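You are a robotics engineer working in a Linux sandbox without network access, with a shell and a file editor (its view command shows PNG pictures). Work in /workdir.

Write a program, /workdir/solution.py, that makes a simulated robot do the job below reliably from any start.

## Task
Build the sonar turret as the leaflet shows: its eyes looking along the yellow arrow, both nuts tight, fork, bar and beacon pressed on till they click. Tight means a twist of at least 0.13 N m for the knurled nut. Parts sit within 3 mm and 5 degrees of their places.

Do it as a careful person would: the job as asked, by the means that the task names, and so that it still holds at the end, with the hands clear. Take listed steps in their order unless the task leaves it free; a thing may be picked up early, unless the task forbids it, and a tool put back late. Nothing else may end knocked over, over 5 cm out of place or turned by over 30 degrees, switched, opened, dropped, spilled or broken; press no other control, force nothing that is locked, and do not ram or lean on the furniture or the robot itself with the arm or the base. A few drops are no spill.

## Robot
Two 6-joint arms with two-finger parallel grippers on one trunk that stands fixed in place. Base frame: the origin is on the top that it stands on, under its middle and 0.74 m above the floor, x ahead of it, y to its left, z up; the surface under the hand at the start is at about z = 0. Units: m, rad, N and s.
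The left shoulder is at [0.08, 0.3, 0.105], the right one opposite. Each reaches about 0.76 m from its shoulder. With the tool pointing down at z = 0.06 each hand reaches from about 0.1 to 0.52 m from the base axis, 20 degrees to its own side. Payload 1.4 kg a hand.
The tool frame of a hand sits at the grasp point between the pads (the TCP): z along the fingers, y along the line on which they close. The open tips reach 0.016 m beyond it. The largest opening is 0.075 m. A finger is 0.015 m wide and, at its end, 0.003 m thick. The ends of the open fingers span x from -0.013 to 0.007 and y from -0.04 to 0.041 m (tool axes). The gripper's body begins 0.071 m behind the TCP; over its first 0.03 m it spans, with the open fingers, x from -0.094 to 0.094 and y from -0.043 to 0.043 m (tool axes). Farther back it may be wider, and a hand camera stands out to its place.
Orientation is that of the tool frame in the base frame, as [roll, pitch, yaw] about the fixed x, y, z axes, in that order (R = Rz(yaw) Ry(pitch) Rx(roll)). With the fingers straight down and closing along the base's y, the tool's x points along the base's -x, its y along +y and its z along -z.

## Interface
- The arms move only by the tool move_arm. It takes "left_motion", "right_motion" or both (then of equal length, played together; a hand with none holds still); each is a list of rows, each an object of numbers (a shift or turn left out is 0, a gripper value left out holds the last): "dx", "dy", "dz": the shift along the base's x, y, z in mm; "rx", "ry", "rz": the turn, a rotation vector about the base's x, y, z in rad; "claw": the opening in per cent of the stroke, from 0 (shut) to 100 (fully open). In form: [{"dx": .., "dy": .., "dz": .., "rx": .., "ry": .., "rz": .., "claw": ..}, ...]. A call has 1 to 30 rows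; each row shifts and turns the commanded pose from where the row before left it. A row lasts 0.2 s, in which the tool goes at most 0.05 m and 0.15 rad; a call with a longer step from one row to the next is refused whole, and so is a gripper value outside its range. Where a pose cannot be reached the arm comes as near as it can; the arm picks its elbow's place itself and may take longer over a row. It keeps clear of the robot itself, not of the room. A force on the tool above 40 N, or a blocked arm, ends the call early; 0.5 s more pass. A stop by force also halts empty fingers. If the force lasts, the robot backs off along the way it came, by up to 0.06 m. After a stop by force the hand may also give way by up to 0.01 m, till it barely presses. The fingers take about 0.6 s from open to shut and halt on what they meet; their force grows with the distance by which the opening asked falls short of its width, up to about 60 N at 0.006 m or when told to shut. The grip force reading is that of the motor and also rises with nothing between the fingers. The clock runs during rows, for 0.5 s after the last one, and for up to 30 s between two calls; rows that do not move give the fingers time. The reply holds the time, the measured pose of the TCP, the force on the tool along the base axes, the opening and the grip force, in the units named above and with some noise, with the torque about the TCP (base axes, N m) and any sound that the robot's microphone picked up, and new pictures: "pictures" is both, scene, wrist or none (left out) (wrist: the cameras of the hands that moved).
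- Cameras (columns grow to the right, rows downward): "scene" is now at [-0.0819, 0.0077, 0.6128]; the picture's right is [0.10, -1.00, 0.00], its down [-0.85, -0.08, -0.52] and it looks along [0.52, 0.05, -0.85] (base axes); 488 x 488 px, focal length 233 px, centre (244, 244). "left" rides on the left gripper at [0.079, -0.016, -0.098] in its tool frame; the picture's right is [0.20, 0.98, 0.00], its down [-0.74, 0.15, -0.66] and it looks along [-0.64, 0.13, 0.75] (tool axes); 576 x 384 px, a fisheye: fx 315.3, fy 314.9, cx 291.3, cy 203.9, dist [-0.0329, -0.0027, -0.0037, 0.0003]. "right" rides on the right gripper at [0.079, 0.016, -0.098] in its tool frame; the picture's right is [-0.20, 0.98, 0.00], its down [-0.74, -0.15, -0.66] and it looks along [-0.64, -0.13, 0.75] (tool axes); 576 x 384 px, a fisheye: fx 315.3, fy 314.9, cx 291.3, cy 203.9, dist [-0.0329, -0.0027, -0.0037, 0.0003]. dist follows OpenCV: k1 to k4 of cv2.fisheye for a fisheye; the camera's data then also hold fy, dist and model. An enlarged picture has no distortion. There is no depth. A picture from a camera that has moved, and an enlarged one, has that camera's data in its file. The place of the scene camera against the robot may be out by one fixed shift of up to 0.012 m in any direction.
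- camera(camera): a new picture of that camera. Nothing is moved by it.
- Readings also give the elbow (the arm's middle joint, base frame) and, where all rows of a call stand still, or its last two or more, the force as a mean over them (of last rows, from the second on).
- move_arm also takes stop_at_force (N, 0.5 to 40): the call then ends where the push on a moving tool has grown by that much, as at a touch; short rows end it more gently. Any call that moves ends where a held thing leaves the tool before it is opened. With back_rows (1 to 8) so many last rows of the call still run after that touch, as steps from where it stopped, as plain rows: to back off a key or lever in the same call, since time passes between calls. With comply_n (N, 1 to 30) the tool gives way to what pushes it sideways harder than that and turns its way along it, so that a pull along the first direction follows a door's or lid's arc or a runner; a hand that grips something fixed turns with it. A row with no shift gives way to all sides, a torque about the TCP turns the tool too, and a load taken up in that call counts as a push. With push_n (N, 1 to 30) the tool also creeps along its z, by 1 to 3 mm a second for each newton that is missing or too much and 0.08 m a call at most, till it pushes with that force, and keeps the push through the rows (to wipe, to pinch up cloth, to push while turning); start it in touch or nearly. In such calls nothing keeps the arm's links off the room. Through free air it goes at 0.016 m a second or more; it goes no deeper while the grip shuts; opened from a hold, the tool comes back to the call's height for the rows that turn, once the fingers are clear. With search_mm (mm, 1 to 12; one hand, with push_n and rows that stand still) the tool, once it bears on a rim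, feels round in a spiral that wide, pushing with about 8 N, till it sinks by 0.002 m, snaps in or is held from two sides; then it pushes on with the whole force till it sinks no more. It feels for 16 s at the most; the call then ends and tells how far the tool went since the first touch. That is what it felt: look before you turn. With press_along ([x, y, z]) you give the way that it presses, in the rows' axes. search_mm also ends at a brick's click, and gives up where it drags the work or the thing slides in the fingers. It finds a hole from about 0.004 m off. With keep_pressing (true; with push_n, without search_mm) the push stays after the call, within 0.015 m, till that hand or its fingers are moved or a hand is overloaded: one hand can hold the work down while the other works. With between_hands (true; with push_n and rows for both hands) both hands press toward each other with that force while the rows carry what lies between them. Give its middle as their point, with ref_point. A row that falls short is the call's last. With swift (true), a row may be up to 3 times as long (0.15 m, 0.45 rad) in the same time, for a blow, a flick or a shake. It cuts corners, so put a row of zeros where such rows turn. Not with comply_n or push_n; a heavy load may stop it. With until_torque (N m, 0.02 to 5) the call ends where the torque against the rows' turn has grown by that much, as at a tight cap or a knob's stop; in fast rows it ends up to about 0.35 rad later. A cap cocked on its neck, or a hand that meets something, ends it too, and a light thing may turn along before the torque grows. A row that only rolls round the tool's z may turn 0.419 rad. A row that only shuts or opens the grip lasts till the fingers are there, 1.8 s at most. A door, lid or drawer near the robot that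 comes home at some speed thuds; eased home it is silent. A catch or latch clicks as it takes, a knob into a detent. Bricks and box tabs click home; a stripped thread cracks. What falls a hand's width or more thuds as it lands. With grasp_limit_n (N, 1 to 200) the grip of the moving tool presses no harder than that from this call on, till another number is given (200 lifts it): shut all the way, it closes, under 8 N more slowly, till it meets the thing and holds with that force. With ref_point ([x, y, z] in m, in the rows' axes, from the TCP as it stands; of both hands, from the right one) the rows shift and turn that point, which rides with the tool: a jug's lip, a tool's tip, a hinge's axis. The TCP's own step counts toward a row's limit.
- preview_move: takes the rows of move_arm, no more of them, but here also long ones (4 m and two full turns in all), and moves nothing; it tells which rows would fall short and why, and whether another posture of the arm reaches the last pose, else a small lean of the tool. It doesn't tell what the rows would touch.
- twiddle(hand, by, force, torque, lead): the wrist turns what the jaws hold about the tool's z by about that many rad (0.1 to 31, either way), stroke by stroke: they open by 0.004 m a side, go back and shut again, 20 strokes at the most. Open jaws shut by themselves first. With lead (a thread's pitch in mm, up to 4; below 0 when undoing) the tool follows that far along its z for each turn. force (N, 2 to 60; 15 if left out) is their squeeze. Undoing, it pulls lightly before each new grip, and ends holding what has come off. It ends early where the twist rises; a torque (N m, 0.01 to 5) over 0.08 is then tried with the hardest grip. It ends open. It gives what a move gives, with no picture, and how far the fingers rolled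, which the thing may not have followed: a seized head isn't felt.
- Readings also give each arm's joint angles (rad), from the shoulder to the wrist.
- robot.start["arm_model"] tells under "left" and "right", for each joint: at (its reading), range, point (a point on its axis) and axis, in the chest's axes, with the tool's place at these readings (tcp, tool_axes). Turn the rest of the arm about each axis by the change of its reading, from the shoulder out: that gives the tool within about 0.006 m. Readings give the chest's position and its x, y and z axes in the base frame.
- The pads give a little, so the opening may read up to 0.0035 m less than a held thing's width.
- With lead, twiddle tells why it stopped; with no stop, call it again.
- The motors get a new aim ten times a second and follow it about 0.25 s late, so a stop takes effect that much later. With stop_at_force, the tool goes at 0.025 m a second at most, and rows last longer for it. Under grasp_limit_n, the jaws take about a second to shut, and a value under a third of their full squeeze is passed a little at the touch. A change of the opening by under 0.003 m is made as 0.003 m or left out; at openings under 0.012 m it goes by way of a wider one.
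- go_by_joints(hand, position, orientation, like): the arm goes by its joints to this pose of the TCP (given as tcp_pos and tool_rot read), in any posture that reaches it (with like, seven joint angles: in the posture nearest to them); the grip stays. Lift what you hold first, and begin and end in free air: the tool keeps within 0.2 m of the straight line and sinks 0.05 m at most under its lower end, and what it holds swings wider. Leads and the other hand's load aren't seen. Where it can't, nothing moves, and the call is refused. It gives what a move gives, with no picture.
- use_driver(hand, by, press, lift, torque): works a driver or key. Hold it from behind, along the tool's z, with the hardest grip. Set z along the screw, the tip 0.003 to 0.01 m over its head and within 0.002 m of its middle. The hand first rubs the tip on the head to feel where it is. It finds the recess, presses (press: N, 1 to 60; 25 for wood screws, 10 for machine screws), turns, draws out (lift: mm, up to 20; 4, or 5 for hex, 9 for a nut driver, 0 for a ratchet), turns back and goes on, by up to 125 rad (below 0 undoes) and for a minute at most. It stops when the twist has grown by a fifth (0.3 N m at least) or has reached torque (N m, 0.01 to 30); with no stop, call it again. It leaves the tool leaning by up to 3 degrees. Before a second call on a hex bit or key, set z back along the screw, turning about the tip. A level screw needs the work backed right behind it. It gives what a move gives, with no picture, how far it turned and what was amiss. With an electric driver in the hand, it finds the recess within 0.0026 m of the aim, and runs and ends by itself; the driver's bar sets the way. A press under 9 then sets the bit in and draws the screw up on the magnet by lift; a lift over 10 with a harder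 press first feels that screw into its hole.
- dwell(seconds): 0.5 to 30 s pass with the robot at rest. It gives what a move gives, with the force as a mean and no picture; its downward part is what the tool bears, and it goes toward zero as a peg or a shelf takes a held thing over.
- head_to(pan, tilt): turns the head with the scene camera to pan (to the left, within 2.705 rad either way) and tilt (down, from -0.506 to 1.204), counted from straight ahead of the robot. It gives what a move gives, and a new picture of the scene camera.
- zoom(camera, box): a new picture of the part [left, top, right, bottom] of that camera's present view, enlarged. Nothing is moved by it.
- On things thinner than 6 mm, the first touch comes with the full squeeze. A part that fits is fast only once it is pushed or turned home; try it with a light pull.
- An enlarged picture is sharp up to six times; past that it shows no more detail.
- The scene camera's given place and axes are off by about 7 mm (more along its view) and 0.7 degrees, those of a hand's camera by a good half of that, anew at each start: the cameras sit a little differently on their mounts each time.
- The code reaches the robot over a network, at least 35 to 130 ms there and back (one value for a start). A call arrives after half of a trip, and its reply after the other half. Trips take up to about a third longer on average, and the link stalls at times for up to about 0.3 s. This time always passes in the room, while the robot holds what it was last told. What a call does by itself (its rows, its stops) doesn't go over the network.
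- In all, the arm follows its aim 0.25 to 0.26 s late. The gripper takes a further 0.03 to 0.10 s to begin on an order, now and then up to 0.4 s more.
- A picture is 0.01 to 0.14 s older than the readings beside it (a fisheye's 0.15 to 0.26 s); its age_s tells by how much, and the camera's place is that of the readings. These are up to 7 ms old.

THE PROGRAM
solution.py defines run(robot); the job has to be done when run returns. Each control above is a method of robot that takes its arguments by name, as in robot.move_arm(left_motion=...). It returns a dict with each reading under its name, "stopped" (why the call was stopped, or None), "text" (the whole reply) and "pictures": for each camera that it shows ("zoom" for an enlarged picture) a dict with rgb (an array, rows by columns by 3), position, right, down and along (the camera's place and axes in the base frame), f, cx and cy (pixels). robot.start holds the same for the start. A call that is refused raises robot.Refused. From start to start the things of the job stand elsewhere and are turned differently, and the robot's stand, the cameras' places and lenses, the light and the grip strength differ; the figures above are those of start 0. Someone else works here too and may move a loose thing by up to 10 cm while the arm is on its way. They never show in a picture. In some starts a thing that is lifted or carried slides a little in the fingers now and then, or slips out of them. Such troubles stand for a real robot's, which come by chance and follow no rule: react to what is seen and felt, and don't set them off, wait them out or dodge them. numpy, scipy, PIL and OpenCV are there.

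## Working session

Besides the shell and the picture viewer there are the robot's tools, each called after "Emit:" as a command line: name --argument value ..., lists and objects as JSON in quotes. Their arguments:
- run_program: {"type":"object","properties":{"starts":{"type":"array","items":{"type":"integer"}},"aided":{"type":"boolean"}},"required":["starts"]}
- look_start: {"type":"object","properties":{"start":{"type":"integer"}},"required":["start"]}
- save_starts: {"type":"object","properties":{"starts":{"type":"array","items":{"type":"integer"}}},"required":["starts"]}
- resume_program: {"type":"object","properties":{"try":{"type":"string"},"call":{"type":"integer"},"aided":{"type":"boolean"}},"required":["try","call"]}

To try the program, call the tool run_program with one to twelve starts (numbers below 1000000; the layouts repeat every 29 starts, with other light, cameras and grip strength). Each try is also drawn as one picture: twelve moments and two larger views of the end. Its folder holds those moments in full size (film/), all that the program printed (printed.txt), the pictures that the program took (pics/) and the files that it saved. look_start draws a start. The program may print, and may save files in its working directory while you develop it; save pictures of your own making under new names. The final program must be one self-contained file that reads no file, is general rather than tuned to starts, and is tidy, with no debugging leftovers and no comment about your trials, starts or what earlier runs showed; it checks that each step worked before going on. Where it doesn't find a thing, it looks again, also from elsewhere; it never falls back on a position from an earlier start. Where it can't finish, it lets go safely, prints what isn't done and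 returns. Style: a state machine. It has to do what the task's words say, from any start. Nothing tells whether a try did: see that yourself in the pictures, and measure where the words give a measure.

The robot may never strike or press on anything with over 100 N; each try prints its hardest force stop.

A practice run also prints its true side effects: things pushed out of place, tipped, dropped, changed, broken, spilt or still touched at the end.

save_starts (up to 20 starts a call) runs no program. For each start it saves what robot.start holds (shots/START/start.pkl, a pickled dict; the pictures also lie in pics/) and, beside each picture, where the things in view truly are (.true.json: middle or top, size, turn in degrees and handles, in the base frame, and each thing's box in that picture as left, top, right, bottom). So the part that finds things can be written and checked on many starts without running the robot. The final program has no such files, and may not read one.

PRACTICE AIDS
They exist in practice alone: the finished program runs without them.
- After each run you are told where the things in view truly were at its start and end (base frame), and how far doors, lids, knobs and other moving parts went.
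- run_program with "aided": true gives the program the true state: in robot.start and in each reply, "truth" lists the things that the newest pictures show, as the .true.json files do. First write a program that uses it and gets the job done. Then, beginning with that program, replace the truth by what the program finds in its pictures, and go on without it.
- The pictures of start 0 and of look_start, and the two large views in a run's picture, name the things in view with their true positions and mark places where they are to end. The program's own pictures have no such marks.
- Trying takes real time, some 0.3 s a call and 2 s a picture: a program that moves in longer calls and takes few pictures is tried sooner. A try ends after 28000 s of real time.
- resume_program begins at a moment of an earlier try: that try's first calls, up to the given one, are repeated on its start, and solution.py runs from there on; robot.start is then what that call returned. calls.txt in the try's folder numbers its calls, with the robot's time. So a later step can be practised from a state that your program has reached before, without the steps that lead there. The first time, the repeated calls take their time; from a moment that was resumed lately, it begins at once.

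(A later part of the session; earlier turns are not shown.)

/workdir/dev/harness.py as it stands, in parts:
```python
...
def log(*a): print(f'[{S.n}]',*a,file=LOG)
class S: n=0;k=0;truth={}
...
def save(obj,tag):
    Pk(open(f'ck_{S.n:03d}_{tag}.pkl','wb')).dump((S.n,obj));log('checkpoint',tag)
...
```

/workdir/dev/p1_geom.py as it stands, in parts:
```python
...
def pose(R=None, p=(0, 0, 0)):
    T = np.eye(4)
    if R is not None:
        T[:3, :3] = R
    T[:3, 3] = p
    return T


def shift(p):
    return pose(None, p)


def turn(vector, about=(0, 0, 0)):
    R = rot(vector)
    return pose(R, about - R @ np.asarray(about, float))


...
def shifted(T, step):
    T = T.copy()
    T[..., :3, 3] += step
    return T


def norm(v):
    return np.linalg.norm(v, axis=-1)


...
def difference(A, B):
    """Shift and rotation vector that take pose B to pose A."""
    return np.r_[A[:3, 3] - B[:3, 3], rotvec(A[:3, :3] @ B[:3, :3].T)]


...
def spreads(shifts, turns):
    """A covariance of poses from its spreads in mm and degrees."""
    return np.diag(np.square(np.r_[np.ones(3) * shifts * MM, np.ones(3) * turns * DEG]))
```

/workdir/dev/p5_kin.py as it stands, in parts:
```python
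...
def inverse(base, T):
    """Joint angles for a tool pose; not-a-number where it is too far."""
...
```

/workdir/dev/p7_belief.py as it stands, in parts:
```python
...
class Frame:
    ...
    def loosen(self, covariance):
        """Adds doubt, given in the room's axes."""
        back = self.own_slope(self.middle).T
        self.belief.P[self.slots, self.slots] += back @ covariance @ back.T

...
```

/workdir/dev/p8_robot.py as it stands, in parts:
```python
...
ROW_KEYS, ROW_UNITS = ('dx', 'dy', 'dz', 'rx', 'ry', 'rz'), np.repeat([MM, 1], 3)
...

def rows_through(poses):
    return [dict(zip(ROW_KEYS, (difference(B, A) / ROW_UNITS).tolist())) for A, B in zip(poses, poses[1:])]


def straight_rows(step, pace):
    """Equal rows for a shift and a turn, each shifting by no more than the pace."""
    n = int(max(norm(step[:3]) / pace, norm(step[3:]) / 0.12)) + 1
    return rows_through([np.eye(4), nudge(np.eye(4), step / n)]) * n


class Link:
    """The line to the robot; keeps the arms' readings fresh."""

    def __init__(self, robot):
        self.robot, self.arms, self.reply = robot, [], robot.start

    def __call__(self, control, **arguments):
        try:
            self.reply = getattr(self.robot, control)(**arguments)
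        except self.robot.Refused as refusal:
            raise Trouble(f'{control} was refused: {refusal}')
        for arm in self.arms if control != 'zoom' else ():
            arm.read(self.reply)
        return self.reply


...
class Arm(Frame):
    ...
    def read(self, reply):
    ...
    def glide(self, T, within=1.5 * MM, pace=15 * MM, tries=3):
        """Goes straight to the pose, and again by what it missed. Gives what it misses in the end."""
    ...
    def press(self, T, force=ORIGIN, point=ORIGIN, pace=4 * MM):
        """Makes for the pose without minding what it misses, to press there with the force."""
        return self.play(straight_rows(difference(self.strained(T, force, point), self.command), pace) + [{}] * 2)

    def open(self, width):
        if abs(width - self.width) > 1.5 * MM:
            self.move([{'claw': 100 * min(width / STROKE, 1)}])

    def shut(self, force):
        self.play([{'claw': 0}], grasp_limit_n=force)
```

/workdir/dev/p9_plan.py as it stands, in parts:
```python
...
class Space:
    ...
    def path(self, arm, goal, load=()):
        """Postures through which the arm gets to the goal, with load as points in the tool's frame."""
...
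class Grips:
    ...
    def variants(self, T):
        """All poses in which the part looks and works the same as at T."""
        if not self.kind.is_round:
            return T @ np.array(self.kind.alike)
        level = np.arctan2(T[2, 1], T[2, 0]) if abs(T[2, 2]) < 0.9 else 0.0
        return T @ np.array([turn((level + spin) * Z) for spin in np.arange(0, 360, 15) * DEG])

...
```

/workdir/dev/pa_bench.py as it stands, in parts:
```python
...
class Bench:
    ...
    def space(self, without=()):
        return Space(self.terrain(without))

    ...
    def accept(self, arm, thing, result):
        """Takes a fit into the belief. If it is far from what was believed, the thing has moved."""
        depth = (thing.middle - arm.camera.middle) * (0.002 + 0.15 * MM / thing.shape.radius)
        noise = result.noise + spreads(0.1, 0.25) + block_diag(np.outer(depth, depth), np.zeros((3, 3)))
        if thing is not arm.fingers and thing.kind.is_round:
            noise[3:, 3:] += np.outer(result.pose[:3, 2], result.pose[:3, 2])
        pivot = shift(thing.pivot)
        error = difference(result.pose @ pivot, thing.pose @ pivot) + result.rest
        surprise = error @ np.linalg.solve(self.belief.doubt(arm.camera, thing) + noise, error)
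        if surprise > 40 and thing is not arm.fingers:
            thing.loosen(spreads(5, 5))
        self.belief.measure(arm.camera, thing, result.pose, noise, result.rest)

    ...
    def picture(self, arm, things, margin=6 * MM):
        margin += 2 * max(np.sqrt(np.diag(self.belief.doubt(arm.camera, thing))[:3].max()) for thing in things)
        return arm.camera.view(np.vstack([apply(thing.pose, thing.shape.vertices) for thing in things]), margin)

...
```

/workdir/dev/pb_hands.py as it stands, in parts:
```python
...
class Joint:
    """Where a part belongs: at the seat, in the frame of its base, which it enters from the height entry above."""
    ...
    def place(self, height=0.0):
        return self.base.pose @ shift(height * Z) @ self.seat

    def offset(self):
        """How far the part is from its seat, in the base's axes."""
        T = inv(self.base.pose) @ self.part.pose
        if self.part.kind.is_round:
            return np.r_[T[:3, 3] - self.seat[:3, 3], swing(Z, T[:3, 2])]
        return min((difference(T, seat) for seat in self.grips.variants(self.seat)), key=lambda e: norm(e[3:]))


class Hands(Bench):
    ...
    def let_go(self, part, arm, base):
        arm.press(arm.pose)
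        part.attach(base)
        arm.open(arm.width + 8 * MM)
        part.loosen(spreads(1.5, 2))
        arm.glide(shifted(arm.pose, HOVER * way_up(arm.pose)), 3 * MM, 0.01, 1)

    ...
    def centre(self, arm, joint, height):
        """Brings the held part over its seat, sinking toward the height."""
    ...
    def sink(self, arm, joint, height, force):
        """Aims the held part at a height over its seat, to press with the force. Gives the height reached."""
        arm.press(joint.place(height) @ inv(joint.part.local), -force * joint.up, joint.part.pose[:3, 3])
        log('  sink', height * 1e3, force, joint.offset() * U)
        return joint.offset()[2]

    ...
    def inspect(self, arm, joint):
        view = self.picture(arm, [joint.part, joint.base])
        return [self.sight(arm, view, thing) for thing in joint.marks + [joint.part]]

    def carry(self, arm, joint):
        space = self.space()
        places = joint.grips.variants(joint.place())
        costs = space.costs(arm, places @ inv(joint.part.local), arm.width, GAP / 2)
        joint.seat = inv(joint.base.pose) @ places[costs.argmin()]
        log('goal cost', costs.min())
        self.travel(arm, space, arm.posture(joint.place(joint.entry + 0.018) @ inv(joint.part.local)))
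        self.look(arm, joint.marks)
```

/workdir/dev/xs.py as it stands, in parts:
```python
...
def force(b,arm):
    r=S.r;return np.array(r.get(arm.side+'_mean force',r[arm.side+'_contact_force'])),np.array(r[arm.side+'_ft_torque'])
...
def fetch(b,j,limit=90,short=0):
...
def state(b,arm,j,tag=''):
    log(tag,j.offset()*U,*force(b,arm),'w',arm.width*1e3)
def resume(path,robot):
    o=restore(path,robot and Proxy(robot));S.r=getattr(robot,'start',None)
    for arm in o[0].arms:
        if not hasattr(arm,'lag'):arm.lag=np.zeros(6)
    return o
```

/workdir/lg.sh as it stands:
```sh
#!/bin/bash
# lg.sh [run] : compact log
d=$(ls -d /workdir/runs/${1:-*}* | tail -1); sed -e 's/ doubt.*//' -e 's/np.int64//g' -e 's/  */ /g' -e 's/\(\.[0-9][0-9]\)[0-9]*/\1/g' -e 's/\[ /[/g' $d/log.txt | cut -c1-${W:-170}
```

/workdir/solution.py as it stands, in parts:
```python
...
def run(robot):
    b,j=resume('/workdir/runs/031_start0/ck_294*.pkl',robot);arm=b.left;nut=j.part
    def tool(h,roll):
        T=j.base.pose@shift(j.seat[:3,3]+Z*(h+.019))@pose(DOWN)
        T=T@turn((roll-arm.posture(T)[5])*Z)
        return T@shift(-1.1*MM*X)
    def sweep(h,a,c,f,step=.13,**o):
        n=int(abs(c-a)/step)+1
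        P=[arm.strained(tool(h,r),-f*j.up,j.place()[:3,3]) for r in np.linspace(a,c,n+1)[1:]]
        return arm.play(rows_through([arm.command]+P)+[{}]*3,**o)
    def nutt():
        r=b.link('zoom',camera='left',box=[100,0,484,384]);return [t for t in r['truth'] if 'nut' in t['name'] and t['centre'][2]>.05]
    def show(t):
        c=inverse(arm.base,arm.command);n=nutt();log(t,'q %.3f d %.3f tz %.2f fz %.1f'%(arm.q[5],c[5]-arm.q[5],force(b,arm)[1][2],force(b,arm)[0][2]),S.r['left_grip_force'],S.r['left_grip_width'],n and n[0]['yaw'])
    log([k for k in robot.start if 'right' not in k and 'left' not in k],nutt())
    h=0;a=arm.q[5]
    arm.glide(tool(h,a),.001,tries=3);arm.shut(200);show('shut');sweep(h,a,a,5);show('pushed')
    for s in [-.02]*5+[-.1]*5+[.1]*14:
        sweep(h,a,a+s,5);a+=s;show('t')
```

Emit:
resume_program --try "031_start0" --call 294 --aided true

```text
start 0: the program ran to its end; ended at 562 s after 55 calls; force stops 0; side effects: st plate is still touched; st nut is still touched; picture: runs/032_start0/film.png
truly, at the start (base frame, m): turret foot middle [0.309, 0.108, 0.041], turned -135.0 degrees; blue pan servo middle [0.407, 0.284, 0.034], turned -52.0 degrees; clamp plate middle [0.458, 0.186, 0.025], turned -135.0 degrees; sonar sensor middle [0.219, 0.067, 0.019], turned 166.0 degrees; knurled nut middle [0.53, 0.24, 0.017], turned 31.0 degrees; knurled nut middle [0.447, 0.11, 0.017], turned 5.0 degrees; sensor fork middle [0.277, 0.212, 0.016], turned -152.0 degrees; top bar middle [0.267, -0.132, 0.019], turned -144.0 degrees; red beacon middle [0.198, 0.228, 0.009], turned -177.0 degrees; turret parts board middle [0.341, 0.077, 0.013], turned -135.0 degrees; leaflet middle [0.504, -0.087, 0.133],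 turned -135.0 degrees; teal club t-shirt middle [0.695, 0.439, 0.043], its own corners (two of the hem, then the upper outer ends) [[0.779, 0.532, 0.009], [0.692, 0.413, 0.002], [0.69, 0.582, 0.003], [0.797, 0.453, 0.001]], the middle of its top edge [0.583, 0.367, 0.011], 13% lying open
truly, at the end (base frame, m): turret foot middle [0.31, 0.109, 0.041], turned -135.0 degrees; blue pan servo middle [0.317, 0.116, 0.049], turned -135.0 degrees; clamp plate middle [0.317, 0.116, 0.057], turned -135.0 degrees; sonar sensor middle [0.22, 0.067, 0.019], turned 165.0 degrees; knurled nut middle [0.345, 0.145, 0.065], turned -1.0 degrees; knurled nut middle [0.447, 0.11, 0.017], turned 5.0 degrees; sensor fork middle [0.275, 0.214, 0.015], turned -152.0 degrees; top bar middle [0.267, -0.131, 0.019], turned -144.0 degrees; red beacon middle [0.198, 0.228, 0.009], turned -177.0 degrees; turret parts board middle [0.341, 0.077, 0.013], turned -135.0 degrees; leaflet middle [0.504, -0.087, 0.133], turned -135.0 degrees
```

```bash
cd /workdir; cut -c1-500 runs/032_start0/log.txt
```

```text
[295] ['stopped', 'text', 'clock', 'chest position', 'chest axes', 'head pan, tilt', 'truth', 'pictures', 'arm_model'] [{'name': 'knurled nut', 'centre': [0.345, 0.145, 0.065], 'size': [0.02, 0.02, 0.012], 'yaw': 41.0, 'tilt': 0, 'foot_top_z': [0.059, 0.071]}]
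[299] shut q 0.579 d 0.003 tz -0.02 fz 0.1 59.9 0.0185 41.0
[301] pushed q 0.579 d 0.003 tz 0.01 fz 4.7 60.2 0.0185 41.0
[303] t q 0.576 d -0.012 tz -0.11 fz 3.5 60.0 0.0185 41.0
[305] t q 0.572 d -0.025 tz -0.14 fz 4.1 59.8 0.0185 41.0
[307] t q 0.562 d -0.033 tz -0.23 fz 3.5 60.4 0.0185 42.0
[309] t q 0.550 d -0.039 tz -0.23 fz 4.2 59.9 0.0185 43.0
[311] t q 0.531 d -0.037 tz -0.25 fz 4.8 60.0 0.0185 44.0
[313] t q 0.440 d -0.035 tz -0.24 fz 4.5 59.9 0.0185 49.0
[315] t q 0.344 d -0.027 tz -0.21 fz 4.2 60.2 0.0185 55.0
[317] t q 0.250 d -0.021 tz -0.17 fz 5.3 59.7 0.0185 62.0
[319] t q 0.154 d -0.013 tz -0.06 fz 4.5 60.1 0.0185 68.0
[321] t q 0.058 d -0.004 tz -0.06 fz 4.2 59.9 0.0185 74.0
[323] t q 0.126 d 0.015 tz 0.05 fz 5.0 60.0 0.0185 70.0
[325] t q 0.215 d 0.014 tz 0.05 fz 4.0 60.2 0.0185 65.0
[327] t q 0.295 d 0.022 tz 0.08 fz 3.2 60.2 0.0185 60.0
[329] t q 0.387 d 0.018 tz 0.11 fz 5.1 59.9 0.0185 55.0
[331] t q 0.473 d 0.020 tz 0.01 fz 5.7 59.8 0.0185 49.0
[333] t q 0.566 d 0.016 tz 0.08 fz 5.1 60.0 0.0182 44.0
[335] t q 0.649 d 0.022 tz 0.10 fz 4.0 60.0 0.0182 38.0
[337] t q 0.744 d 0.017 tz 0.11 fz 5.6 60.0 0.0182 33.0
[339] t q 0.831 d 0.021 tz 0.14 fz 5.1 59.6 0.0182 27.0
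[341] t q 0.920 d 0.023 tz 0.10 fz 5.4 59.9 0.0182 22.0
[343] t q 1.013 d 0.022 tz 0.10 fz 5.3 60.0 0.0182 16.0
[345] t q 1.101 d 0.026 tz 0.13 fz 4.5 60.3 0.0182 11.0
[347] t q 1.197 d 0.024 tz 0.10 fz 5.2 60.2 0.0182 5.0
[349] t q 1.292 d 0.023 tz 0.12 fz 5.4 60.3 0.0182 -1.0
```

```bash
cd /workdir; python - <<'E'
s=open('solution.py').read()
i=s.index("    log([k for")
s=s[:i]+'''    h=0.0015;a=arm.q[5]
    for k in range(6):
        arm.open(.028);sweep(h+.003,arm.q[5],-.6,0);arm.glide(tool(h,-.6),.001,tries=2);a=arm.q[5];arm.shut(200);L=[];n0=nutt()[0]['yaw']
        for s in [.15]*8:
            sweep(h,a,a+s,3);a+=s;c=inverse(arm.base,arm.command);L.append((force(b,arm)[1][2],(c[5]-arm.q[5])*10,force(b,arm)[0][2]))
        n=nutt()[0];log(n0,n['yaw'],n['foot_top_z'],'tz',np.array(L)[:,0],'d',np.array(L)[:,1],'fz',np.array(L)[[0,-1],2],'tool z',(arm.pose[2,3]-tool(h,0)[2,3])*1e3)
        sweep(h,a,arm.q[5],0)
    arm.open(.028);arm.glide(shifted(arm.pose,.03*Z),.005);save((b,j),'tight')
'''
open('solution.py','w').write(s)
E
```

```text
(no output)
```

Emit:
resume_program --try "031_start0" --call 294 --aided true

```text
start 0: the program crashed; ended at 530 s after 6 calls; force stops 0; side effects: st nut is still touched; picture: runs/033_start0/film.png
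truly, at the start (base frame, m): turret foot middle [0.309, 0.108, 0.041], turned -135.0 degrees; blue pan servo middle [0.407, 0.284, 0.034], turned -52.0 degrees; clamp plate middle [0.458, 0.186, 0.025], turned -135.0 degrees; sonar sensor middle [0.219, 0.067, 0.019], turned 166.0 degrees; knurled nut middle [0.53, 0.24, 0.017], turned 31.0 degrees; knurled nut middle [0.447, 0.11, 0.017], turned 5.0 degrees; sensor fork middle [0.277, 0.212, 0.016], turned -152.0 degrees; top bar middle [0.267, -0.132, 0.019], turned -144.0 degrees; red beacon middle [0.198, 0.228, 0.009], turned -177.0 degrees; turret parts board middle [0.341, 0.077, 0.013], turned -135.0 degrees; leaflet middle [0.504, -0.087, 0.133], turned -135.0 degrees; teal club t-shirt middle [0.695, 0.439, 0.043], its own corners (two of the hem, then the upper outer ends) [[0.779, 0.532, 0.009], [0.692, 0.413, 0.002], [0.69, 0.582, 0.003], [0.797, 0.453, 0.001]], the middle of its top edge [0.583, 0.367, 0.011], 13% lying open
truly, at the end (base frame, m): turret foot middle [0.31, 0.109, 0.041], turned -135.0 degrees; blue pan servo middle [0.317, 0.116, 0.049], turned -135.0 degrees; clamp plate middle [0.318, 0.116, 0.057], turned -135.0 degrees; sonar sensor middle [0.22, 0.067, 0.019], turned 165.0 degrees; knurled nut middle [0.345, 0.145, 0.065], turned 41.0 degrees; knurled nut middle [0.447, 0.11, 0.017], turned 5.0 degrees; sensor fork middle [0.276, 0.214, 0.015], turned -152.0 degrees; top bar middle [0.267, -0.131, 0.019], turned -144.0 degrees; red beacon middle [0.198, 0.228, 0.009], turned -177.0 degrees; turret parts board middle [0.341, 0.077, 0.013], turned -135.0 degrees; leaflet middle [0.504, -0.087, 0.133], turned -135.0 degrees
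Traceback (most recent call last):
  File "/workdir/dev/p8_robot.py", line 53, in __call__
    self.reply = getattr(self.robot, control)(**arguments)
                 ~~~~~~~~~~~~~~~~~~~~~~~~~~~~^^^^^^^^^^^^^
  File "/workdir/dev/harness.py", line 16, in f
    r=getattr(s.r,name)(**kw);S.n+=1
Refused: row 1 steps farther than a row can; nothing moved

During handling of the above exception, another exception occurred:

Traceback (most recent call last):
  File "solution.py", line 22, in run
    sweep(h,a,a+s,3);a+=s;c=inverse(arm.base,arm.command);L.append((force(b,arm)[1][2],(c[5]-arm.q[5])*10,force(b,arm)[0][2]))
    ~~~~~^^^^^^^^^^^
  File "solution.py", line 13, in sweep
    return arm.play(rows_through([arm.command]+P)+[{}]*3,**o)
           ~~~~~~~~^^^^^^^^^^^^^^^^^^^^^^^^^^^^^^^^^^^^^^^^^^
  File "/workdir/dev/p8_robot.py", line 159, in play
    reply = self.link('move_arm', **{self.side + '_motion': rows[first:first + 30]}, **options)
  File "/workdir/dev/p8_robot.py", line 55, in __call__
    raise Trouble(f'{control} was refused: {refusal}')
p8_robot.Trouble: move_arm was refused: row 1 steps farther than a row can; nothing moved
```

```bash
cd /workdir; W=300 ./lg.sh
```

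```text
(no output)
```

```bash
cd /workdir; python - <<'E'
p='dev/p8_robot.py';s=open(p).read()
i=s.index("def rows_through");k=s.index("class Link")
s=s[:i]+'''def straight_rows(step, pace=0.045):
    """Equal rows for a shift and a turn, each shifting by no more than the pace."""
    n = int(max(norm(step[:3]) / pace, norm(step[3:]) / 0.145)) + 1
    return [dict(zip(ROW_KEYS, (step / ROW_UNITS / n).tolist()))] * n


def rows_through(poses):
    return [row for A, B in zip(poses, poses[1:]) for row in straight_rows(difference(B, A))]


'''+s[k:]
open(p,'w').write(s)
s=open('solution.py').read()
s=s.replace("tries=2);a=arm.q[5];","tries=2);a=-.6;")
s=s.replace("sweep(h,a,arm.q[5],0)","arm.press(arm.pose)")
open('solution.py','w').write(s)
E
```

```text
(no output)
```

Emit:
resume_program --try "031_start0" --call 294 --aided true

```text
start 0: the program ran to its end; ended at 648 s after 94 calls; force stops 0; side effects: none; picture: runs/034_start0/film.png
truly, at the start (base frame, m): turret foot middle [0.309, 0.108, 0.041], turned -135.0 degrees; blue pan servo middle [0.407, 0.284, 0.034], turned -52.0 degrees; clamp plate middle [0.458, 0.186, 0.025], turned -135.0 degrees; sonar sensor middle [0.219, 0.067, 0.019], turned 166.0 degrees; knurled nut middle [0.53, 0.24, 0.017], turned 31.0 degrees; knurled nut middle [0.447, 0.11, 0.017], turned 5.0 degrees; sensor fork middle [0.277, 0.212, 0.016], turned -152.0 degrees; top bar middle [0.267, -0.132, 0.019], turned -144.0 degrees; red beacon middle [0.198, 0.228, 0.009], turned -177.0 degrees; turret parts board middle [0.341, 0.077, 0.013], turned -135.0 degrees; leaflet middle [0.504, -0.087, 0.133], turned -135.0 degrees; teal club t-shirt middle [0.695, 0.439, 0.043], its own corners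 (two of the hem, then the upper outer ends) [[0.779, 0.532, 0.009], [0.692, 0.413, 0.002], [0.69, 0.582, 0.003], [0.797, 0.453, 0.001]], the middle of its top edge [0.583, 0.367, 0.011], 13% lying open
truly, at the end (base frame, m): turret foot middle [0.31, 0.11, 0.041], turned -136.0 degrees; blue pan servo middle [0.317, 0.117, 0.049], turned -136.0 degrees; clamp plate middle [0.318, 0.117, 0.057], turned -136.0 degrees; sonar sensor middle [0.22, 0.067, 0.019], turned 165.0 degrees; knurled nut middle [0.346, 0.145, 0.065], turned 10.0 degrees; knurled nut middle [0.447, 0.11, 0.017], turned 5.0 degrees; sensor fork middle [0.275, 0.214, 0.015], turned -152.0 degrees; top bar middle [0.267, -0.131, 0.019], turned -144.0 degrees; red beacon middle [0.198, 0.228, 0.009], turned -177.0 degrees; turret parts board middle [0.341, 0.077, 0.013], turned -135.0 degrees; leaflet middle [0.504, -0.087, 0.133], turned -135.0 degrees
```

```bash
cd /workdir; W=300 ./lg.sh
```

```text
[308] 41.0 26.0 [0.05, 0.07] tz [0.15 0.39 0.44 0.37 0.26 0.22 0.41 0.38] d [0.41 0.52 0.64 0.6 0.45 0.39 0.58 0.53] fz [3.27 3.11] tool z -0.65
[323] 26.0 22.0 [0.05, 0.07] tz [0.35 0.23 0.22 0.47 0.34 0.21 0.39 0.49] d [0.56 0.43 0.4 0.6 0.55 0.32 0.47 0.61] fz [1.58 3.5 ] tool z -0.08
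[339] 22.0 18.0 [0.05, 0.07] tz [0.41 0.33 0.15 0.35 0.42 0.23 0.21 0.4 ] d [0.61 0.45 0.32 0.51 0.58 0.4 0.35 0.63] fz [1.44 2.91] tool z -0.77
[354] 18.0 15.0 [0.05, 0.07] tz [0.42 0.38 0.22 0.26 0.43 0.33 0.22 0.32] d [0.59 0.57 0.39 0.37 0.57 0.51 0.33 0.51] fz [1.69 3.47] tool z -0.27
[369] 15.0 12.0 [0.05, 0.07] tz [0.3 0.44 0.28 0.18 0.57 0.37 0.22 0.3 ] d [0.47 0.58 0.39 0.33 0.57 0.57 0.38 0.37] fz [2.06 1.81] tool z -0.89
[385] 12.0 10.0 [0.05, 0.07] tz [0.24 0.44 0.35 0.15 0.32 0.42 0.28 0.21] d [0.38 0.61 0.54 0.33 0.48 0.59 0.43 0.36] fz [1.42 3.96] tool z -0.92
[388] checkpoint tight
```

```bash
cd /workdir
python - <<'E'
p='dev/pa_bench.py';s=open(p).read()
s=s.replace('''        pivot = shift(thing.pivot)
        error =''','''        pivot = shift(thing.pivot)
        if thing is not arm.fingers:
            thing.loosen(spreads(0.1, 0.15))
        error =''')
open(p,'w').write(s)
p='dev/pb_hands.py';s=open(p).read()
s=s.replace('''        view = self.picture(arm, [joint.part, joint.base])
''','''        view = self.picture(arm, [joint.part, joint.marks[-1]], 3 * MM)
''')
open(p,'w').write(s)
p='dev/xs.py';s=open(p).read()
s+='''def seatit(b,part,base,xyz):
    R=np.kron(np.eye(2),base.pose[:3,:3]);part.put(base,base.pose@shift(np.array(xyz)*MM),R@spreads((.5,.5,.2),(.2,.2,1))@R.T)
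def offer(b,arm,j,depth=.003,tries=4,ok=.0007):
    b.centre(arm,j,j.entry+.007);b.inspect(arm,j)
    for k in range(tries):
        b.centre(arm,j,j.entry+.003);h=b.sink(arm,j,j.entry-depth,2);b.inspect(arm,j);state(b,arm,j,'touch')
        if norm(j.offset()[:2])<ok or j.offset()[2]<j.entry-.0025:break
        b.sink(arm,j,j.entry+.008,0)
'''
open(p,'w').write(s)
E
cat > solution.py <<'E'
import os;os.environ['OMP_NUM_THREADS']='1';os.environ['OPENBLAS_NUM_THREADS']='1'
import sys;sys.path.insert(0,'/workdir/dev')
from xs import *
def run(robot):
    b,j=resume('/workdir/runs/034_start0/ck_388*.pkl',robot)
    foot,servo,plate,n1,n2,fork,sensor,bar,beacon=b.parts
    foot.loosen(spreads(1,1));seatit(b,servo,foot,(-10,0,12.3));seatit(b,plate,foot,(-10,0,41));seatit(b,j.part,foot,(-50.1,0,45))
    j=Joint(fork,servo,at(10,0,39.2),6.9,[foot,servo])
    arm=fetch(b,j);b.carry(arm,j);save((b,j),'forkover');offer(b,arm,j);save((b,j),'forktouch')
    for f in(5,8,12,16,20,25,30):
        b.sink(arm,j,0,f);state(b,arm,j,f'f{f}')
        if j.offset()[2]<-.002:break
    b.sink(arm,j,0,2);b.inspect(arm,j);state(b,arm,j,'eased')
    b.let_go(fork,arm,servo);b.inspect(arm,j);state(b,arm,j,'free');save((b,j),'fork')
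E
```

```text
(no output)
```

Emit:
resume_program --try "034_start0" --call 388

```text
start 0: the program ran to its end; ended at 712 s after 46 calls; force stops 0; side effects: none; picture: runs/035_start0/film.png
truly, at the start (base frame, m): turret foot middle [0.309, 0.108, 0.041], turned -135.0 degrees; blue pan servo middle [0.407, 0.284, 0.034], turned -52.0 degrees; clamp plate middle [0.458, 0.186, 0.025], turned -135.0 degrees; sonar sensor middle [0.219, 0.067, 0.019], turned 166.0 degrees; knurled nut middle [0.53, 0.24, 0.017], turned 31.0 degrees; knurled nut middle [0.447, 0.11, 0.017], turned 5.0 degrees; sensor fork middle [0.277, 0.212, 0.016], turned -152.0 degrees; top bar middle [0.267, -0.132, 0.019], turned -144.0 degrees; red beacon middle [0.198, 0.228, 0.009], turned -177.0 degrees; turret parts board middle [0.341, 0.077, 0.013], turned -135.0 degrees; leaflet middle [0.504, -0.087, 0.133], turned -135.0 degrees; teal club t-shirt middle [0.695, 0.439, 0.043], its own corners (two of the hem, then the upper outer ends) [[0.779, 0.532, 0.009], [0.692, 0.413, 0.002], [0.69, 0.582, 0.003], [0.797, 0.453, 0.001]], the middle of its top edge [0.583, 0.367, 0.011], 13% lying open
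truly, at the end (base frame, m): turret foot middle [0.31, 0.11, 0.041], turned -136.0 degrees; blue pan servo middle [0.317, 0.117, 0.049], turned -135.0 degrees; clamp plate middle [0.318, 0.117, 0.057], turned -136.0 degrees; sonar sensor middle [0.22, 0.067, 0.019], turned 165.0 degrees; knurled nut middle [0.346, 0.145, 0.065], turned 10.0 degrees; knurled nut middle [0.447, 0.11, 0.017], turned 5.0 degrees; sensor fork middle [0.31, 0.11, 0.09], turned 45.0 degrees; top bar middle [0.267, -0.131, 0.019], turned -144.0 degrees; red beacon middle [0.198, 0.228, 0.009], turned -177.0 degrees; turret parts board middle [0.341, 0.077, 0.013], turned -135.0 degrees; leaflet middle [0.504, -0.087, 0.133], turned -135.0 degrees
```

```bash
cd /workdir; ./lg.sh | grep -v "centre"
```

```text
[388] plan fork 5.83 left ((2), (13)) direct inf t 1.0 tool z [0.24 -0.23 -0.94]
[391] see fork 0.88 e [-1.17 1.95 -0.52 1.14 3.18 0.11]
[394] see fork 0.84 e [-0.27 0.11 -0.23 0.13 -0.05 0.1 ]
[396] width 57.4 57.8 [-1.14 0.52 -0.64 0.05 0.21 -0.1 ]
[398] see fork 0.80 e [-0.85 1.35 -0.22 0.33 0.67 -0.16]
[398] set down 5.48 [288. 290.36 8.8 ] [-0. 1. -0.07]
[401] down [0.75 0.56 -0.26 0.13 0. 0.09]
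[405] see fork 0.86 e [0.24 1.01 0.76 0.36 0.33 -0.07]
[405] plan fork 1.3 left ((4), (39)) direct 0.53 t 0.1 tool z [-0.01 -0.44 -0.9 ]
[408] see fork 0.86 e [-1.12 0.29 0.59 -0.53 0.18 0.31]
[410] see fork 0.86 e [0.02 -0.07 -0.04 -0.14 0.02 0.05]
[412] width 57.1 57.8 [-0.32 -0.71 0.41 -0.06 -0.12 0.07]
[414] see fork 0.86 e [0. -0.77 0.05 0.16 0.15 -0.3 ]
[414] goal cost 0.52
[416] see foot 0.86 e [1.18 -0.31 0.21 0.22 0.32 -0.69]
[416] see servo 0.85 e [0.04 -0.3 0.34 0.36 0.12 -0.34]
[416] checkpoint forkover
[419] see foot 0.83 e [0.23 -0.12 0.09 -0.02 -0.15 -0.04]
[419] see servo 0.88 e [-0.12 0.04 -0.02 -0.43 -0.49 -0.07]
[419] see fork 0.85 e [-0.07 0.03 -0.03 -0.23 -0.16 -0.01]
[425] sink 3.90 2 [0.43 -1.74 2.31 -0.52 -0.18 -0.14]
[426] see foot 0.77 e [-0.49 -0.19 -0.31 -0.09 0.06 -0.04]
[426] see servo 0.86 e [-0.15 0.18 -0.05 -0.13 0.03 -0.06]
[426] see fork 0.89 e [0.04 -0.02 0. -0.08 -0.04 -0.08]
[426] touch [0.07 -1.45 2.67 -0.49 -0.04 -0.09] [1.5 -1.64 1.73] [-0.04 -0.05 0.02] w 57.1
[426] checkpoint forktouch
[427] sink 0.0 5 [1.21 -0.71 0.39 -0.22 -0.14 -0.09]
[427] f5 [1.21 -0.71 0.39 -0.22 -0.14 -0.09] [-1.3 1.9 6.34] [0.04 0.09 -0.06] w 57.1
[428] sink 0.0 8 [1.54 -1.67 -3.24 -0.74 -0.33 -0.25]
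[428] f8 [1.54 -1.67 -3.24 -0.74 -0.33 -0.25] [-0.13 -0.45 7.73] [-0.06 0.01 -0.01] w 57.1
[429] sink 0.0 2 [0.47 0.19 0.99 -0.15 -0.08 -0. ]
[430] see foot 0.81 e [-0.13 -0.61 -0.35 -0.01 -0.03 -0.06]
[430] see servo 0.81 e [0.28 -0.26 0.1 -0.08 -0.04 -0.01]
[430] see fork 0.89 e [0.06 -0.01 0. -0.04 -0.01 -0.08]
[430] eased [-0.07 0.1 1.17 -0.16 -0.04 0.07] [-2.31 2.59 5.1 ] [0.14 0.07 -0.02] w 57.1
[434] see foot 0.84 e [0.52 0.15 0.27 0.15 -0.08 0.05]
[434] see servo 0.71 e [-0.1 0.21 0.01 0.18 0.14 0.12]
[434] see fork 0.86 e [-1.12 0.46 -0.57 -0.18 -0.24 0.26]
[434] free [0.04 -0.33 1.37 0.19 0.05 0.32] [0. 1. 0.3] [-0.01 0. 0.01] w 65.3
[434] checkpoint fork
```

```bash
cd /workdir; cat > solution.py <<'E'
import os;os.environ['OMP_NUM_THREADS']='1';os.environ['OPENBLAS_NUM_THREADS']='1'
import sys;sys.path.insert(0,'/workdir/dev')
from xs import *
def run(robot):
    b,j=resume('/workdir/runs/035_start0/ck_*forktouch.pkl',robot);arm=b.left
    foot,servo,plate,n1,n2,fork,sensor,bar,beacon=b.parts
    for f in(5,8,12,16,20,25,30):
        b.sink(arm,j,0,f);state(b,arm,j,f'f{f}')
        if 'click' in S.r['text']:log({k:v for k,v in S.r.items() if k not in robot.start});break
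    b.sink(arm,j,0,2);b.inspect(arm,j);state(b,arm,j,'eased')
    b.sink(arm,j,0,-4);b.inspect(arm,j);state(b,arm,j,'pulled');b.sink(arm,j,0,0)
    b.let_go(fork,arm,servo);b.inspect(arm,j);state(b,arm,j,'free');save((b,j),'fork')
    j=Joint(sensor,fork,at(0,0,13.8),28,[servo,fork])
    if (j.place()[:3,1]@foot.pose[:3,1])<0:j.seat=j.seat@turn(np.pi*Z)
    arm=fetch(b,j,short=.018);b.carry(arm,j);save((b,j),'sensorover')
E
sed -i "s/        places = joint.grips.variants(joint.place())/        places = joint.grips.variants(joint.place(joint.entry))/; s/joint.seat = inv(joint.base.pose) @ places\[costs.argmin()\]/joint.seat = joint.grips.variants(joint.seat)[costs.argmin()]/" dev/pb_hands.py; python - <<'E'
p='/workdir/dev/pb_hands.py';s=open(p).read()
s=s.replace('''        places = joint.grips.variants(joint.place(joint.entry))
        costs = space.costs(arm, places @ inv(joint.part.local), arm.width, GAP / 2)
        joint.seat = joint.grips.variants(joint.seat)[costs.argmin()]
''','''        seats = joint.grips.variants(joint.seat)
        tools = joint.base.pose @ shifted(seats, joint.entry / 2 * Z) @ inv(joint.part.local)
        costs = space.costs(arm, tools, arm.width, GAP / 2)
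        joint.seat = seats[costs.argmin()]
''')
open(p,'w').write(s)
E
```

```text
(no output)
```

Emit:
resume_program --try "035_start0" --call 426

```text
start 0: the program crashed; ended at 764 s after 20 calls; force stops 0; side effects: none; picture: runs/036_start0/film.png
truly, at the start (base frame, m): turret foot middle [0.309, 0.108, 0.041], turned -135.0 degrees; blue pan servo middle [0.407, 0.284, 0.034], turned -52.0 degrees; clamp plate middle [0.458, 0.186, 0.025], turned -135.0 degrees; sonar sensor middle [0.219, 0.067, 0.019], turned 166.0 degrees; knurled nut middle [0.53, 0.24, 0.017], turned 31.0 degrees; knurled nut middle [0.447, 0.11, 0.017], turned 5.0 degrees; sensor fork middle [0.277, 0.212, 0.016], turned -152.0 degrees; top bar middle [0.267, -0.132, 0.019], turned -144.0 degrees; red beacon middle [0.198, 0.228, 0.009], turned -177.0 degrees; turret parts board middle [0.341, 0.077, 0.013], turned -135.0 degrees; leaflet middle [0.504, -0.087, 0.133], turned -135.0 degrees; teal club t-shirt middle [0.695, 0.439, 0.043], its own corners (two of the hem, then the upper outer ends) [[0.779, 0.532, 0.009], [0.692, 0.413, 0.002], [0.69, 0.582, 0.003], [0.797, 0.453, 0.001]], the middle of its top edge [0.583, 0.367, 0.011], 13% lying open
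truly, at the end (base frame, m): turret foot middle [0.309, 0.11, 0.041], turned -136.0 degrees; blue pan servo middle [0.317, 0.118, 0.049], turned -136.0 degrees; clamp plate middle [0.317, 0.117, 0.057], turned -136.0 degrees; sonar sensor middle [0.22, 0.067, 0.019], turned 165.0 degrees; knurled nut middle [0.345, 0.145, 0.065], turned 10.0 degrees; knurled nut middle [0.447, 0.11, 0.017], turned 5.0 degrees; sensor fork middle [0.417, 0.028, 0.018], turned 32.0 degrees; top bar middle [0.267, -0.131, 0.019], turned -144.0 degrees; red beacon middle [0.198, 0.228, 0.009], turned -177.0 degrees; turret parts board middle [0.341, 0.077, 0.013], turned -135.0 degrees; leaflet middle [0.504, -0.087, 0.133], turned -135.0 degrees
Traceback (most recent call last):
  File "solution.py", line 15, in run
    arm=fetch(b,j,short=.018);b.carry(arm,j);save((b,j),'sensorover')
  File "/workdir/dev/xs.py", line 21, in fetch
    b.take(part,arm,grip,tool)
    ~~~~~~^^^^^^^^^^^^^^^^^^^^
  File "/workdir/dev/pb_hands.py", line 33, in take
    self.travel(arm, self.space(), arm.posture(shifted(tool, up * HOVER)))
    ~~~~~~~~~~~^^^^^^^^^^^^^^^^^^^^^^^^^^^^^^^^^^^^^^^^^^^^^^^^^^^^^^^^^^^
  File "/workdir/dev/pa_bench.py", line 145, in travel
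    arm.follow(space.path(arm, goal, *load))
    ~~~~~~~~~~^^^^^^^^^^^^^^^^^^^^^^^^^^^^^^
  File "/workdir/dev/p8_robot.py", line 182, in follow
    raise Trouble(f'the {self.side} arm fell short')
p8_robot.Trouble: the right arm fell short
```

```bash
cd /workdir; ./lg.sh | grep -v "centre\|sink"
```

```text
[427] f5 [-1.95 1.46 3.77 0.58 0.4 0.6 ] [-0.69 -0.67 6.97] [0.02 0.01 0.04] w 57.1
[428] f8 [-0.84 0.27 0.34 0.08 0.06 0.18] [0.2 -0.85 7.5 ] [-0.07 -0.03 0.05] w 57.1
[429] move_arm {} stopped in row 11 (left hand): the arm was blocked; the commanded pose is now the measured one ['stops so far: 1']
[429] f12 [-2.54 7.11 11.05 2.75 1.11 -0.1 ] [2.85 -0.51 9.38] [-0.02 -0.13 0.01] w 57.1
[430] move_arm {} stopped in row 30 (left hand): the arm was blocked; the commanded pose is now the measured one ['stops so far: 2']
[430] f16 [-2.81 4.24 5.78 0.86 0.36 0.63] [1.4 0.4 -1.4] [-0.02 -0.13 0.01] w 57.1
[431] move_arm {} stopped in row 30 (left hand): the arm was blocked; the commanded pose is now the measured one ['stops so far: 3']
[431] f20 [-3.35 -0.87 12.91 1.49 0.7 1.09] [0.6 0.6 -1.3] [-0.04 -0.11 0. ] w 57.1
[432] move_arm {} None ['stops so far: 3']
[433] move_arm {} None ["left hand out of reach, approached as far as the arm can: row 4 (row 4: the arm would meet the robot's body; short by 0.00 m and 0.01 rad)", 'sto
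[433] f25 [9.8 -33.78 -9.22 -6.31 -2.53 0.47] [-3.8 2.1 17.1] [-0.08 -0.14 0.06] w 57.1
[434] move_arm {} None ['stops so far: 3']
[434] f30 [9.12 -34.13 -9.88 -5.96 -1.23 -1.03] [-2.22 0.59 16.76] [-0.2 -0.05 -0.01] w 57.1
[435] move_arm {} None ['stops so far: 3']
[436] move_arm {} None ['stops so far: 3']
[437] see foot 0.00 e [0. 0. 0. 0. 0. 0.]
[437] see servo 0.83 e [0.81 1.14 0.62 0.32 -0.04 0.09]
[437] see fork 0.15 e [0.16 -0.14 0.19 -0.01 -0.06 -0.05]
[437] eased [-7.91 49.83 36.26 10.52 1.43 -0.75] [-1.1 -0.06 0.15] [0. 0.04 0.01] w 57.1
[438] move_arm {} None ['stops so far: 3']
[439] see foot 0.00 e [0. 0. 0. 0. 0. 0.]
[439] see servo 0.00 e [0. 0. 0. 0. 0. 0.]
[439] see fork 0.20 e [-0.12 -0.03 -0.14 0.13 -0.04 0.07]
[439] pulled [-14.48 78.33 91.76 21.37 4.49 -1.15] [-1.53 1.07 -0.93] [0.02 0.01 -0.01] w 57.1
[440] move_arm {} None ['stops so far: 3']
[441] move_arm {} None ['stops so far: 3']
[442] move_arm {} None ['heard: thud', 'stops so far: 3']
[443] move_arm {} None ['stops so far: 3']
[444] see foot 0.00 e [0. 0. 0. 0. 0. 0.]
[444] see servo 0.00 e [0. 0. 0. 0. 0. 0.]
[444] see fork 0.21 e [1.02 3.61 -3.77 -0.06 1.6 -0.07]
[444] free [-22.65 116.49 107.01 27.6 4.96 -0.9 ] [-0.4 0.5 -0.8] [-0.01 -0.03 -0.01] w 65.3
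[444] checkpoint fork
[444] plan sensor 7.47 right ((6), (36)) direct inf t 2.5 tool z [0.04 0.07 -1. ]
[445] move_arm {} None ['stops so far: 3']
[446] move_arm {} None ['right hand out of reach, approached as far as the arm can: row 12 (row 12: the arm would meet the other arm; short by 0.01 m and 0.03 rad)', 'sto
```

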